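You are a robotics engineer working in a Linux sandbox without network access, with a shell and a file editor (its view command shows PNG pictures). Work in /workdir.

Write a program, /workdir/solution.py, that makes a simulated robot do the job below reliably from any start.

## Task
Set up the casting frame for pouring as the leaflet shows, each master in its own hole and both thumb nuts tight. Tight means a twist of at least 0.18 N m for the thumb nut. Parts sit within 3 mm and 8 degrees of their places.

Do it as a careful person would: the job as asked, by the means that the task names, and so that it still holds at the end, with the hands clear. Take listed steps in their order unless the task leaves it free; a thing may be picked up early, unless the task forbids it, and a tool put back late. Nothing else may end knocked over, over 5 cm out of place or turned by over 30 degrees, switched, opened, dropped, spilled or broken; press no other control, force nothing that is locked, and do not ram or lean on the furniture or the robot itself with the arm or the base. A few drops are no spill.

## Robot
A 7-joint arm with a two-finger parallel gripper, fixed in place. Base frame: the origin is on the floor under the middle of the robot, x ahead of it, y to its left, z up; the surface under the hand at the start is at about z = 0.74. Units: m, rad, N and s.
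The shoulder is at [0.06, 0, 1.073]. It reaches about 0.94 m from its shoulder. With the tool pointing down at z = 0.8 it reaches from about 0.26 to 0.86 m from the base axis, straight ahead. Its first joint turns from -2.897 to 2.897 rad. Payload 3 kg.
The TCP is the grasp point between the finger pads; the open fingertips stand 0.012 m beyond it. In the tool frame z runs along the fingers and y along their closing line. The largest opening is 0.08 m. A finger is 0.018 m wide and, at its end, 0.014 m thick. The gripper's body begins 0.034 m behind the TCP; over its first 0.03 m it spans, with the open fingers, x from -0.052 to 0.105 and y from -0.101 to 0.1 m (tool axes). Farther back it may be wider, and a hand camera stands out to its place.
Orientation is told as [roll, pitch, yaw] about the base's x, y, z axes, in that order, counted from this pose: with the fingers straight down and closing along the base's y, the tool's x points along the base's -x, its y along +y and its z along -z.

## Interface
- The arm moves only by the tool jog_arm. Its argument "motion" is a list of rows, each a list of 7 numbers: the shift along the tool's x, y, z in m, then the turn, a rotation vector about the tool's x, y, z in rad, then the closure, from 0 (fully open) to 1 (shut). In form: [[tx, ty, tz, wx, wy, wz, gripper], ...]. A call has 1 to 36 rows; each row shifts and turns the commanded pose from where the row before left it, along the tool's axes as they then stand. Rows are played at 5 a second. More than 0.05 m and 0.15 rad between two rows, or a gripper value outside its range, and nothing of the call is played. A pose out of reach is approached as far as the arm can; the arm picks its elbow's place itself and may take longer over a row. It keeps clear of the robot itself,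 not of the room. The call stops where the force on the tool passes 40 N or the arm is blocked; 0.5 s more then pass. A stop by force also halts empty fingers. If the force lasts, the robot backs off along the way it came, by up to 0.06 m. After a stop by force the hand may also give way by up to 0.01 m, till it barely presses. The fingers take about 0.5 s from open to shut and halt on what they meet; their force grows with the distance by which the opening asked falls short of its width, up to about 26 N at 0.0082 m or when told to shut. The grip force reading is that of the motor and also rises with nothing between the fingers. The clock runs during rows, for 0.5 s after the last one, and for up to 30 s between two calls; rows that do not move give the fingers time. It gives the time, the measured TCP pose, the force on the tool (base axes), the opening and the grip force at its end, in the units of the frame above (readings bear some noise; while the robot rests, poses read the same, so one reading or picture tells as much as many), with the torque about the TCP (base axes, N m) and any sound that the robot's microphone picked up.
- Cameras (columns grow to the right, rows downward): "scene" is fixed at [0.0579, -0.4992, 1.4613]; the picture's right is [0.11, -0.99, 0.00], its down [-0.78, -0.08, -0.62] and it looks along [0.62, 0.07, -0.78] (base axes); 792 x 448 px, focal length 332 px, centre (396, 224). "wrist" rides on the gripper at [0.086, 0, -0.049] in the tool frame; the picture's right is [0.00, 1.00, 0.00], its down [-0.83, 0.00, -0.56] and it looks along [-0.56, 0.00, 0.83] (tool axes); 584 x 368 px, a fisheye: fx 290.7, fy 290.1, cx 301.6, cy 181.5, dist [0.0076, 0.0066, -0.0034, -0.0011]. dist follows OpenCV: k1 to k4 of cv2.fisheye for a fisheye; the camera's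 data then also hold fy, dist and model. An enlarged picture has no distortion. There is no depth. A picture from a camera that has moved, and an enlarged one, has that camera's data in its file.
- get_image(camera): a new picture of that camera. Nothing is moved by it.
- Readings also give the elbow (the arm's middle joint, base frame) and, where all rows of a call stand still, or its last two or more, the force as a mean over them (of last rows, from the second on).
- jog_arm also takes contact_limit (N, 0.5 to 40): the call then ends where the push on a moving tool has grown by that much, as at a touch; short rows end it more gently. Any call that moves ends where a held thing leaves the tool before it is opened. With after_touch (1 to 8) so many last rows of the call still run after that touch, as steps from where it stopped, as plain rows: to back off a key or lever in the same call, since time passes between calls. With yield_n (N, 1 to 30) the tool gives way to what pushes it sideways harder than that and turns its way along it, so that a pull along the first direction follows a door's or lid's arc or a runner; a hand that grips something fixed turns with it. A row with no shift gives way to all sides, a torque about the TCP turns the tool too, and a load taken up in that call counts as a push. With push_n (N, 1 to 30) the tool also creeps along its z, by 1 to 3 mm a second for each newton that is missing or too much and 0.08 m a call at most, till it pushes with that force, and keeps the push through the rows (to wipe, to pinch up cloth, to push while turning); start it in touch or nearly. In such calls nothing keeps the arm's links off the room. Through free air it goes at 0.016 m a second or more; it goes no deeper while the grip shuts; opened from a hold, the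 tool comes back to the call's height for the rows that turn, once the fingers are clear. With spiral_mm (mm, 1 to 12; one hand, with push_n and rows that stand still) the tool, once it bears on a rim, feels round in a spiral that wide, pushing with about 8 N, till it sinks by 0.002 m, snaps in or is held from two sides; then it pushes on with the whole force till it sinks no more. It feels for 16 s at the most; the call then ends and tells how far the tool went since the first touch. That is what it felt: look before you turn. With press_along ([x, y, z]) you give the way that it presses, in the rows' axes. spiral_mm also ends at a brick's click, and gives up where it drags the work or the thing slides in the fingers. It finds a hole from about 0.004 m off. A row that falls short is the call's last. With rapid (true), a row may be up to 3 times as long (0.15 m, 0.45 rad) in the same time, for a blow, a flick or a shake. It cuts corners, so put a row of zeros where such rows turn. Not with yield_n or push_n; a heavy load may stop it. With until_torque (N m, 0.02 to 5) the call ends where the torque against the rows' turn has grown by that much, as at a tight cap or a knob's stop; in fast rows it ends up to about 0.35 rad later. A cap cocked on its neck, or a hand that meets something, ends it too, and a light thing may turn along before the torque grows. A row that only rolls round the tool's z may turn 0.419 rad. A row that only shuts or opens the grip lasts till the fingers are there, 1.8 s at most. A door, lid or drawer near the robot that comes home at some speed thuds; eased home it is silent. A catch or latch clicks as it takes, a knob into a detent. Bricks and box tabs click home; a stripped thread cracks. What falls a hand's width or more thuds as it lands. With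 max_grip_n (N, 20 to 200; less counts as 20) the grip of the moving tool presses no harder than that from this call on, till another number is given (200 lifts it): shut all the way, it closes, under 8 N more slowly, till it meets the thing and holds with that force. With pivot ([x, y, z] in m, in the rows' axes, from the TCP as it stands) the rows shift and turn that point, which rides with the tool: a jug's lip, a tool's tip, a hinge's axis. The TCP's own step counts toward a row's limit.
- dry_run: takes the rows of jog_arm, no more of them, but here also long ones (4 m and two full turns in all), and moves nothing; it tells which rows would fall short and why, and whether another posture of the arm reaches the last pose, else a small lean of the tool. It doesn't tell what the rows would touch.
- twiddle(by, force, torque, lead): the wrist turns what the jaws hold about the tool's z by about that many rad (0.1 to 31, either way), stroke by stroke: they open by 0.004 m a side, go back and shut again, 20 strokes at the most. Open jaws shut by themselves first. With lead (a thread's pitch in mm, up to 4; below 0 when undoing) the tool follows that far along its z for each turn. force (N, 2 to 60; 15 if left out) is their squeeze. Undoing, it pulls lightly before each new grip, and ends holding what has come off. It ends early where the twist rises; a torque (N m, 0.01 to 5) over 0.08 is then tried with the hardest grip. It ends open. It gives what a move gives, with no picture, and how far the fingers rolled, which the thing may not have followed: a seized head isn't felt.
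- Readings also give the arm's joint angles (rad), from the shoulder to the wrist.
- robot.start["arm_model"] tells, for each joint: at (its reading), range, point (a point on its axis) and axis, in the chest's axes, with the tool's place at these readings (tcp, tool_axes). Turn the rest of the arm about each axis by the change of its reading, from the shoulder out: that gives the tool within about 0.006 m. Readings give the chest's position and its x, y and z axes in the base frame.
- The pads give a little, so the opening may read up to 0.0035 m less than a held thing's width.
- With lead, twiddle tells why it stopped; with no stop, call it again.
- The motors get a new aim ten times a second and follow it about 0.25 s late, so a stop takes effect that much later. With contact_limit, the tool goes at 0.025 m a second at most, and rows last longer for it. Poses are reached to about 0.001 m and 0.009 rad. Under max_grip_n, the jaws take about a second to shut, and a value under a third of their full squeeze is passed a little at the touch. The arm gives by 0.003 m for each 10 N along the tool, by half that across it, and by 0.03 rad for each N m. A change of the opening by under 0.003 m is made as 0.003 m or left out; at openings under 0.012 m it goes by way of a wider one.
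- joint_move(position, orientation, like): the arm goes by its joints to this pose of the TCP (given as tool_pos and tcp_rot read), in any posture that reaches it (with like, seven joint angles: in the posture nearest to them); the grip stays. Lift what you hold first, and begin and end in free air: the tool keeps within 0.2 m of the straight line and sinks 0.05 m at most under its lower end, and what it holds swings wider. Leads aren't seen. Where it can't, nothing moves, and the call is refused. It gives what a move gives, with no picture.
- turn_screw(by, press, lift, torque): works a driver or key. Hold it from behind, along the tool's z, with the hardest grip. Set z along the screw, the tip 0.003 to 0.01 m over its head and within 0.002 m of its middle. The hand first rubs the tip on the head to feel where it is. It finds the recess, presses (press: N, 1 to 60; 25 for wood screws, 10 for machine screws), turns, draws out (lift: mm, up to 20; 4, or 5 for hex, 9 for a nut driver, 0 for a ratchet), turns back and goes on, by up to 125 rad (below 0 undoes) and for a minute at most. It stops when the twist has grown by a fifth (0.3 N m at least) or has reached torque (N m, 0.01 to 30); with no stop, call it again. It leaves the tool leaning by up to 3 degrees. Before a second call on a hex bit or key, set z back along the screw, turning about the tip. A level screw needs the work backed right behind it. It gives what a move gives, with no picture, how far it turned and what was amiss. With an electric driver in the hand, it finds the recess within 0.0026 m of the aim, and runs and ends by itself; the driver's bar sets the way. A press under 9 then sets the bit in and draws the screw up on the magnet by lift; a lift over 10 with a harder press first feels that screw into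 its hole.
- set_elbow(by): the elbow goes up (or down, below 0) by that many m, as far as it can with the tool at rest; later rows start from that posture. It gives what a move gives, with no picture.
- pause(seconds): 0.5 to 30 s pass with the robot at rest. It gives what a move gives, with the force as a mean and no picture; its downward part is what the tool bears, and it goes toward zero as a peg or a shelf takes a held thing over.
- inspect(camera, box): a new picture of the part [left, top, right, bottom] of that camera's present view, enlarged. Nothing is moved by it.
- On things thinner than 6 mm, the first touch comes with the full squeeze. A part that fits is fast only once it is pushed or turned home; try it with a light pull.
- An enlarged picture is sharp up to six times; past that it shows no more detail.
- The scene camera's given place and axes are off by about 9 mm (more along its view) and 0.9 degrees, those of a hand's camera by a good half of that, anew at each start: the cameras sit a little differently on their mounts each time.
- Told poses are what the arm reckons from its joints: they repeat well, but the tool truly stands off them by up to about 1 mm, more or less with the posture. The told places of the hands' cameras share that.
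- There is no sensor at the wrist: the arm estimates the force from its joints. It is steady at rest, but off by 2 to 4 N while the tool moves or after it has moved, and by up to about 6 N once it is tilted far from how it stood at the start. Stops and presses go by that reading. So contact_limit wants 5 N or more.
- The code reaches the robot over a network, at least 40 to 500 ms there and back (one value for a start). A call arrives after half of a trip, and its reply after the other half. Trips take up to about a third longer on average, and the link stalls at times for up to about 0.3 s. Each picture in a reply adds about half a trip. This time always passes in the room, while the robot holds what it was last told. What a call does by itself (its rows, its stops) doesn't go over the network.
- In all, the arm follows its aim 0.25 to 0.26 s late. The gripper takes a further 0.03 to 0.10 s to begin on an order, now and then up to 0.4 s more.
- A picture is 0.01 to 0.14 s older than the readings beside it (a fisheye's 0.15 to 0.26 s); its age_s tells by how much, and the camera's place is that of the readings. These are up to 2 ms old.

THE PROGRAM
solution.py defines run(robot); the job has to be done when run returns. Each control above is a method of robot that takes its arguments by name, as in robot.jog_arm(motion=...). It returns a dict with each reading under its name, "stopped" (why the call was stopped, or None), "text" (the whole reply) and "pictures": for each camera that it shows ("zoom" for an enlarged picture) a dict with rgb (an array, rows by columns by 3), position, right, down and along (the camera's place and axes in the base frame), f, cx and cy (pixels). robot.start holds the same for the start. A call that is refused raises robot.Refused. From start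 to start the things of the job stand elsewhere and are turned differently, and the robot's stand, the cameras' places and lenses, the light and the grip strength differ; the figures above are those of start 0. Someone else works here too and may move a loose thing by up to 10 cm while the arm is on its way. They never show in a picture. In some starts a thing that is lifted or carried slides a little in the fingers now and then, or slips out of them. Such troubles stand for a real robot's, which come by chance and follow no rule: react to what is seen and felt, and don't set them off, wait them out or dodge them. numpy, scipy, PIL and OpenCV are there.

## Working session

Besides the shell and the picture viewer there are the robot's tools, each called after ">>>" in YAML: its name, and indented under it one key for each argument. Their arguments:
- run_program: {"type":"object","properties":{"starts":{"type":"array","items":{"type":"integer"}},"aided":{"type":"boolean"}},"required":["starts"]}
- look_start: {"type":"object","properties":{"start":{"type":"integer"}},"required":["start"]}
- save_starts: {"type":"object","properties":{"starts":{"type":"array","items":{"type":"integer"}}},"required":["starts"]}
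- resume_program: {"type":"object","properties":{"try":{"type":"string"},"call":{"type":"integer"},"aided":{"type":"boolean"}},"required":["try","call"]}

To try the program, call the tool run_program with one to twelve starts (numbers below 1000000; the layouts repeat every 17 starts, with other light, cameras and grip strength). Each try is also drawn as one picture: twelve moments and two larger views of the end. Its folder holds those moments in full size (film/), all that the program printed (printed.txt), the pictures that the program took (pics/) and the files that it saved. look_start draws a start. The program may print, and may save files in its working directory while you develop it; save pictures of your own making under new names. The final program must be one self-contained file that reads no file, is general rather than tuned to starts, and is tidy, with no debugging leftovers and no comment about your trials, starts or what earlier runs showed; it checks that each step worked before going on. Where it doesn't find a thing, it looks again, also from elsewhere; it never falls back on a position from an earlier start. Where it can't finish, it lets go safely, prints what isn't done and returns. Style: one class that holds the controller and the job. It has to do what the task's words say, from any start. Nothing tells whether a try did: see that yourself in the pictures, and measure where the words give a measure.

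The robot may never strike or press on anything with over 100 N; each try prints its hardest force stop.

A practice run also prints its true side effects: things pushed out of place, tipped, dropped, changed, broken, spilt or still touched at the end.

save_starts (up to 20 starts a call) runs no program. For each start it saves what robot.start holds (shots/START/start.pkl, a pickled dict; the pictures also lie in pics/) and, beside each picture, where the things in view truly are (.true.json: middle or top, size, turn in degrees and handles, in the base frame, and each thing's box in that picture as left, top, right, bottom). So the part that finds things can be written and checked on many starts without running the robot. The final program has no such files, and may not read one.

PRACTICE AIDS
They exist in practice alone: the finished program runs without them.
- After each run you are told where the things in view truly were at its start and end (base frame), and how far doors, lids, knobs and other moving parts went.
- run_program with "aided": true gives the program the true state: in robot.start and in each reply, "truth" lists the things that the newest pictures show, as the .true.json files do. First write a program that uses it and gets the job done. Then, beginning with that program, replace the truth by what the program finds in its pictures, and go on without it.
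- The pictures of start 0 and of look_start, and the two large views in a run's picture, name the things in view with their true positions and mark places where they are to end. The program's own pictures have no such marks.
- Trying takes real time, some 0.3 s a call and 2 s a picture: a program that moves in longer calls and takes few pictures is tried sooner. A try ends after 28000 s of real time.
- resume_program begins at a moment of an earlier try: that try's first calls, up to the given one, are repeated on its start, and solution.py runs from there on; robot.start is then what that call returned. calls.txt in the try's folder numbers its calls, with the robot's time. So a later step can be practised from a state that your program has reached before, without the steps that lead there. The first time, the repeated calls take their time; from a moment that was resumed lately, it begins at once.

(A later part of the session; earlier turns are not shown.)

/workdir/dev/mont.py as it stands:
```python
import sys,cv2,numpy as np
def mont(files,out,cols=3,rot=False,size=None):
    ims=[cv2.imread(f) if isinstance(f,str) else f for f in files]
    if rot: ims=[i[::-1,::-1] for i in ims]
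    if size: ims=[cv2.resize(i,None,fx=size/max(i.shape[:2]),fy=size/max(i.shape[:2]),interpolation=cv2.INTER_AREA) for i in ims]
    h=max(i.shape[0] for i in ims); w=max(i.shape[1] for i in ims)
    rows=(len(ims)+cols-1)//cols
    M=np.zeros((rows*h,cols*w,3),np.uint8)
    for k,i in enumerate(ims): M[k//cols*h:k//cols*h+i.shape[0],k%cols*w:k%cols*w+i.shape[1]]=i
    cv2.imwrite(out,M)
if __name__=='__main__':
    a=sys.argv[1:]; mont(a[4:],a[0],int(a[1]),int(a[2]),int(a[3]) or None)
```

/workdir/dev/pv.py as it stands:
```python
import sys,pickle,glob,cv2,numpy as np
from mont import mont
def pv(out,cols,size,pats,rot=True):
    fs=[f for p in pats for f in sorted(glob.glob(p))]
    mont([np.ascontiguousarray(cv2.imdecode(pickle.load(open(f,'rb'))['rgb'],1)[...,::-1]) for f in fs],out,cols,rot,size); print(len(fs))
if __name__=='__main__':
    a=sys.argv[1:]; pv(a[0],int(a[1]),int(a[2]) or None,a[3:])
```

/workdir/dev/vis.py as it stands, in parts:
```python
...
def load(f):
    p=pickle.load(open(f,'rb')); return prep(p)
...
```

View /workdir/m.png

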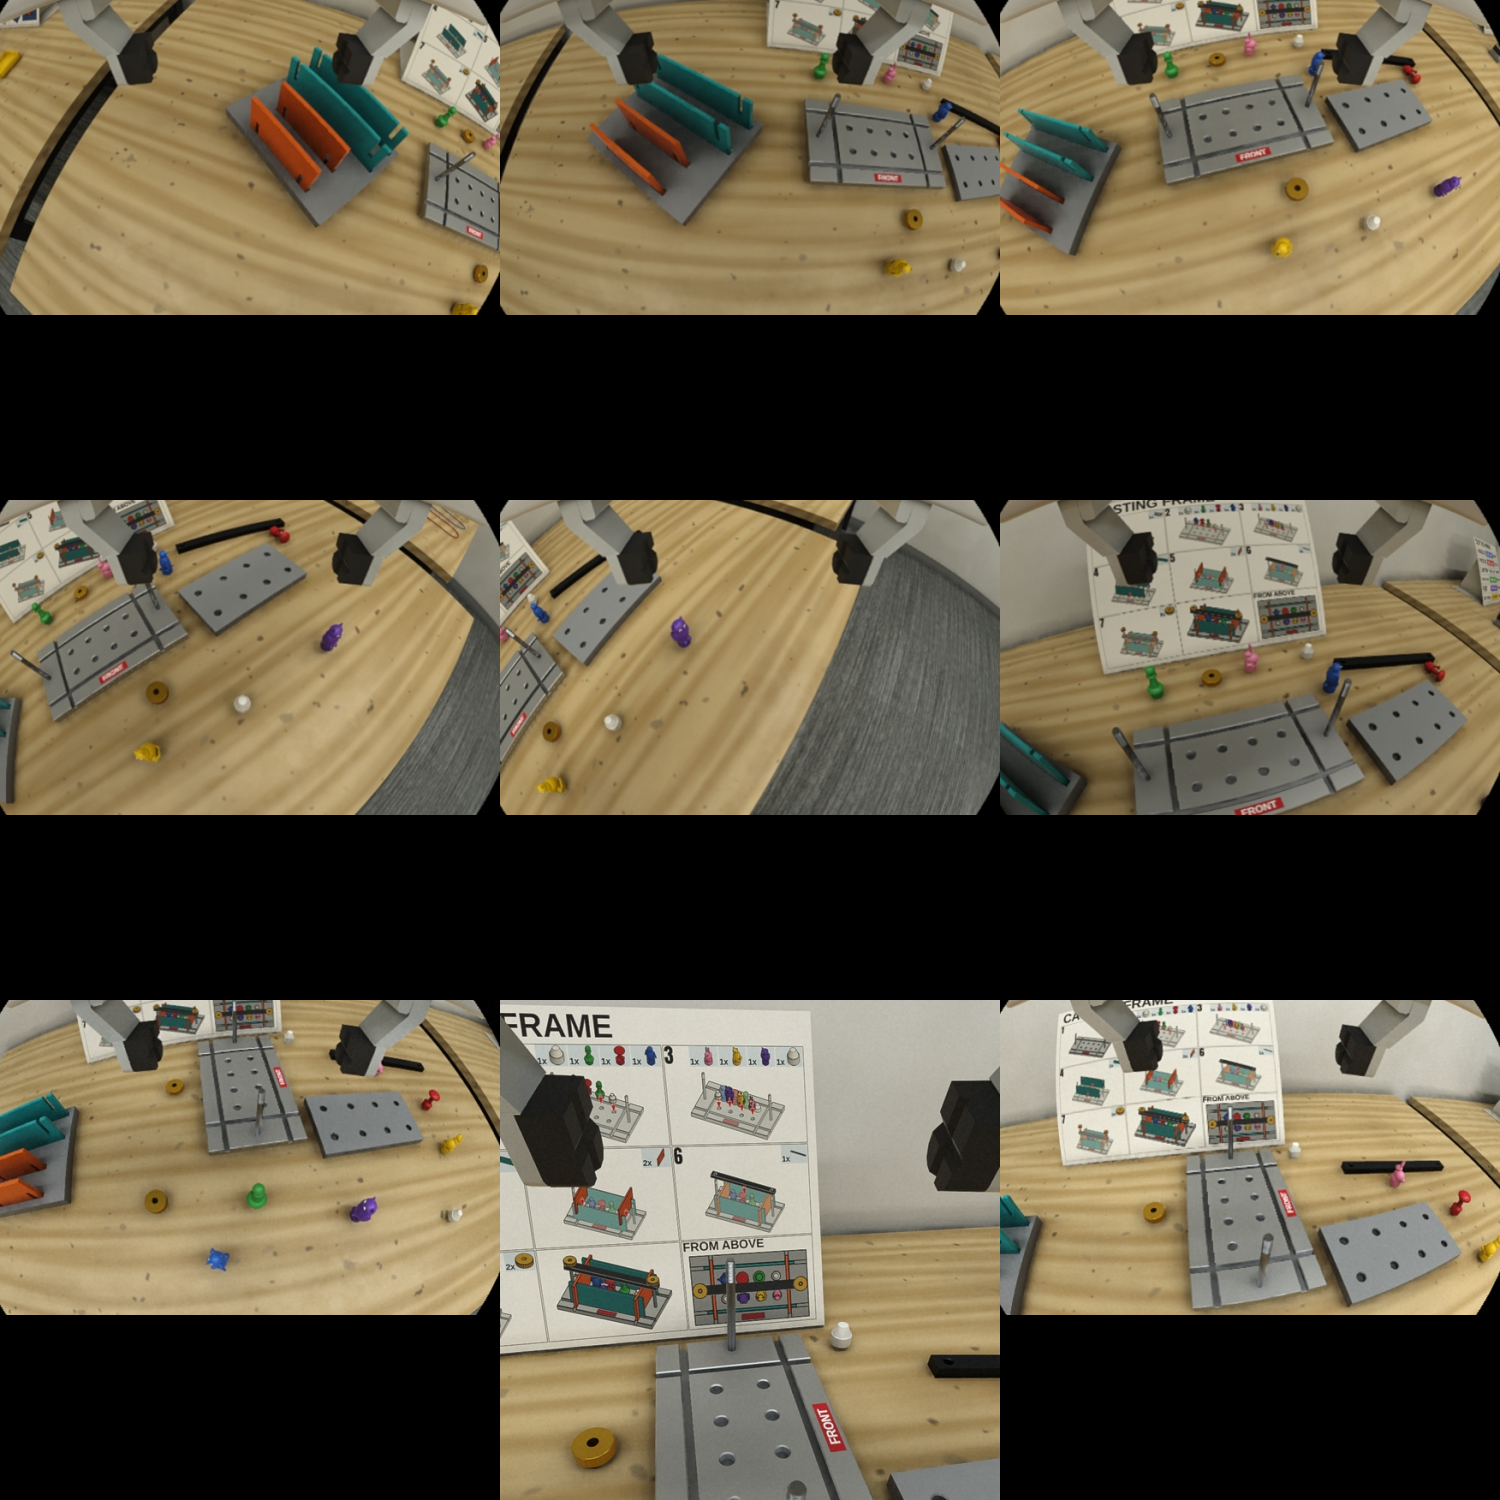

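```bash
cd /workdir/dev; cat > t8.py <<'E'
import pickle,glob,cv2,numpy as np
ims=[pickle.load(open(f'../shots/{k}/start.pkl','rb'))['pictures']['wrist']['rgb'] for k in range(17)]
groups=[[i] for i in ims]
for r in('011_start24','011_start36'):
    groups.append([cv2.imdecode(pickle.load(open(f,'rb'))['rgb'],1) for f in sorted(glob.glob(f'../runs/{r}/v_*')) if 'leaflet' not in f])
groups.append([pickle.load(open(f,'rb'))['rgb'] for f in sorted(glob.glob('../runs/010_start0/pic_*')) if 'full' not in f])
H=np.zeros((3,360,200)); C=np.zeros((3,360,200,3))
for gi,g in enumerate(groups):
    f=np.concatenate([cv2.GaussianBlur(i,(0,0),1).reshape(-1,3)[::1 if len(g)==1 else 7] for i in g]).astype(float)
    a=np.log((f[:,0]+1)/(f[:,1]+1)); b=np.log((f[:,1]+1)/(f[:,2]+1)); w=(a>0.02)&(a<0.4)&(b>0.2)&(b<0.95)&(f[:,1]>40)
    m=np.median(f[w],0); print(gi,m,np.median(a[w]).round(2),np.median(b[w]).round(2),'spread',np.percentile(a[w],[2,98]).round(2),np.percentile(b[w],[2,98]).round(2))
    gain=np.array([np.exp(0.16-np.median(a[w])),1,np.exp(np.median(b[w])-0.48)]); f=f*gain
    hsv=cv2.cvtColor((f[None]/255).astype(np.float32),cv2.COLOR_RGB2HSV)[0]; ok=hsv[:,2]>0.12
    h=hsv[ok,0].astype(int)%360; s=np.clip(hsv[ok,1]*200,0,199).astype(int); k=0 if gi<17 else 1 if gi<19 else 2
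    np.add.at(H[k],(h,s),1); np.add.at(C[k],(h,s),f[ok])
out=[]
for k in range(3):
    im=(C[k]/np.maximum(C[k].max(-1,keepdims=True),1)*255*np.clip(np.log1p(H[k])/6,0,1)[...,None]).transpose(1,0,2)[::-1]
    im=cv2.resize(im.astype(np.uint8)[...,::-1],None,fx=4,fy=2,interpolation=cv2.INTER_NEAREST)
    for h in range(0,360,20): cv2.line(im,(h*4,0),(h*4,400),(70,70,70)); cv2.putText(im,str(h),(h*4+2,395),0,.45,(255,255,255))
    for s in range(0,10,2): cv2.line(im,(0,400-s*40),(1440,400-s*40),(70,70,70))
    out.append(im)
cv2.imwrite('../m.png',np.vstack(out))
E
python3 t8.py
```

```text
0 [180. 160. 116.] 0.12 0.31 spread [0.09 0.16] [0.23 0.41]
1 [203. 183. 133.] 0.1 0.32 spread [0.07 0.15] [0.23 0.41]
2 [188. 159. 112.] 0.16 0.35 spread [0.12 0.2 ] [0.26 0.45]
3 [205. 173. 118.] 0.17 0.38 spread [0.13 0.22] [0.28 0.49]
4 [197. 173. 120.] 0.13 0.36 spread [0.09 0.17] [0.25 0.45]
5 [183. 165. 118.] 0.1 0.33 spread [0.07 0.14] [0.24 0.43]
6 [182. 162. 117.] 0.11 0.32 spread [0.08 0.16] [0.23 0.41]
7 [183. 154. 109.] 0.17 0.34 spread [0.13 0.22] [0.26 0.44]
8 [108.  89.  60.] 0.19 0.39 spread [0.14 0.24] [0.26 0.52]
9 [166. 144. 101.] 0.14 0.35 spread [0.11 0.2 ] [0.26 0.47]
10 [201. 174. 126.] 0.15 0.32 spread [0.12 0.19] [0.24 0.42]
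11 [176. 155. 112.] 0.12 0.32 spread [0.09 0.16] [0.23 0.42]
12 [172. 146. 109.] 0.16 0.29 spread [0.13 0.21] [0.21 0.38]
13 [162. 140.  97.] 0.15 0.36 spread [0.11 0.19] [0.27 0.47]
14 [177. 156. 115.] 0.13 0.3 spread [0.1  0.17] [0.22 0.39]
15 [199. 177. 128.] 0.11 0.32 spread [0.08 0.16] [0.24 0.42]
16 [161. 138.  97.] 0.15 0.34 spread [0.12 0.19] [0.26 0.43]
17 [139. 117.  75.] 0.17 0.43 spread [0.13 0.23] [0.32 0.55]
18 [163. 141.  97.] 0.14 0.37 spread [0.11 0.2 ] [0.27 0.48]
19 [166. 146. 105.] 0.12 0.32 spread [0.08 0.18] [0.22 0.45]
```

View /workdir/m.png

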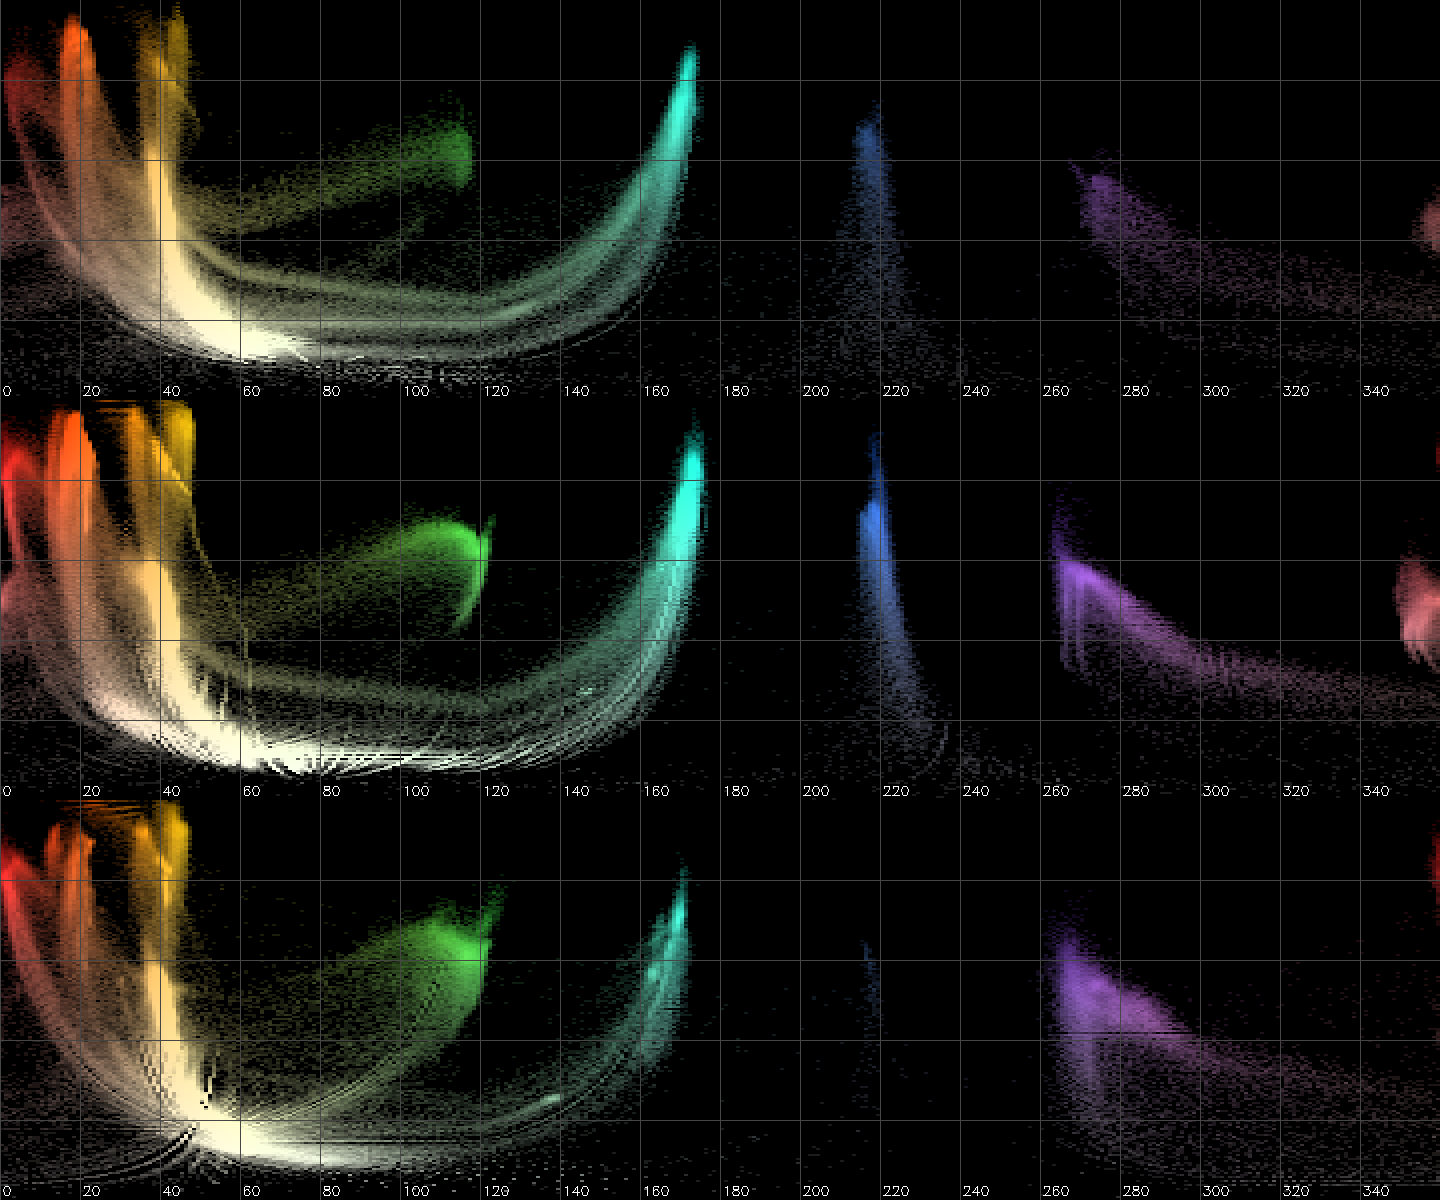

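```bash
cd /workdir/dev; sed -i 's/np.exp(0.16-/np.exp(0.135-/; s/-0.48)\])/-0.34)])/; s/print(gi,m.*$/pass/; s/m=np.median(f\[w\],0); //' t8.py; python3 t8.py; python3 pv.py ../m1.png 8 200 '../runs/011_start24/v_0[0-6]*' 
```

```text
57
```

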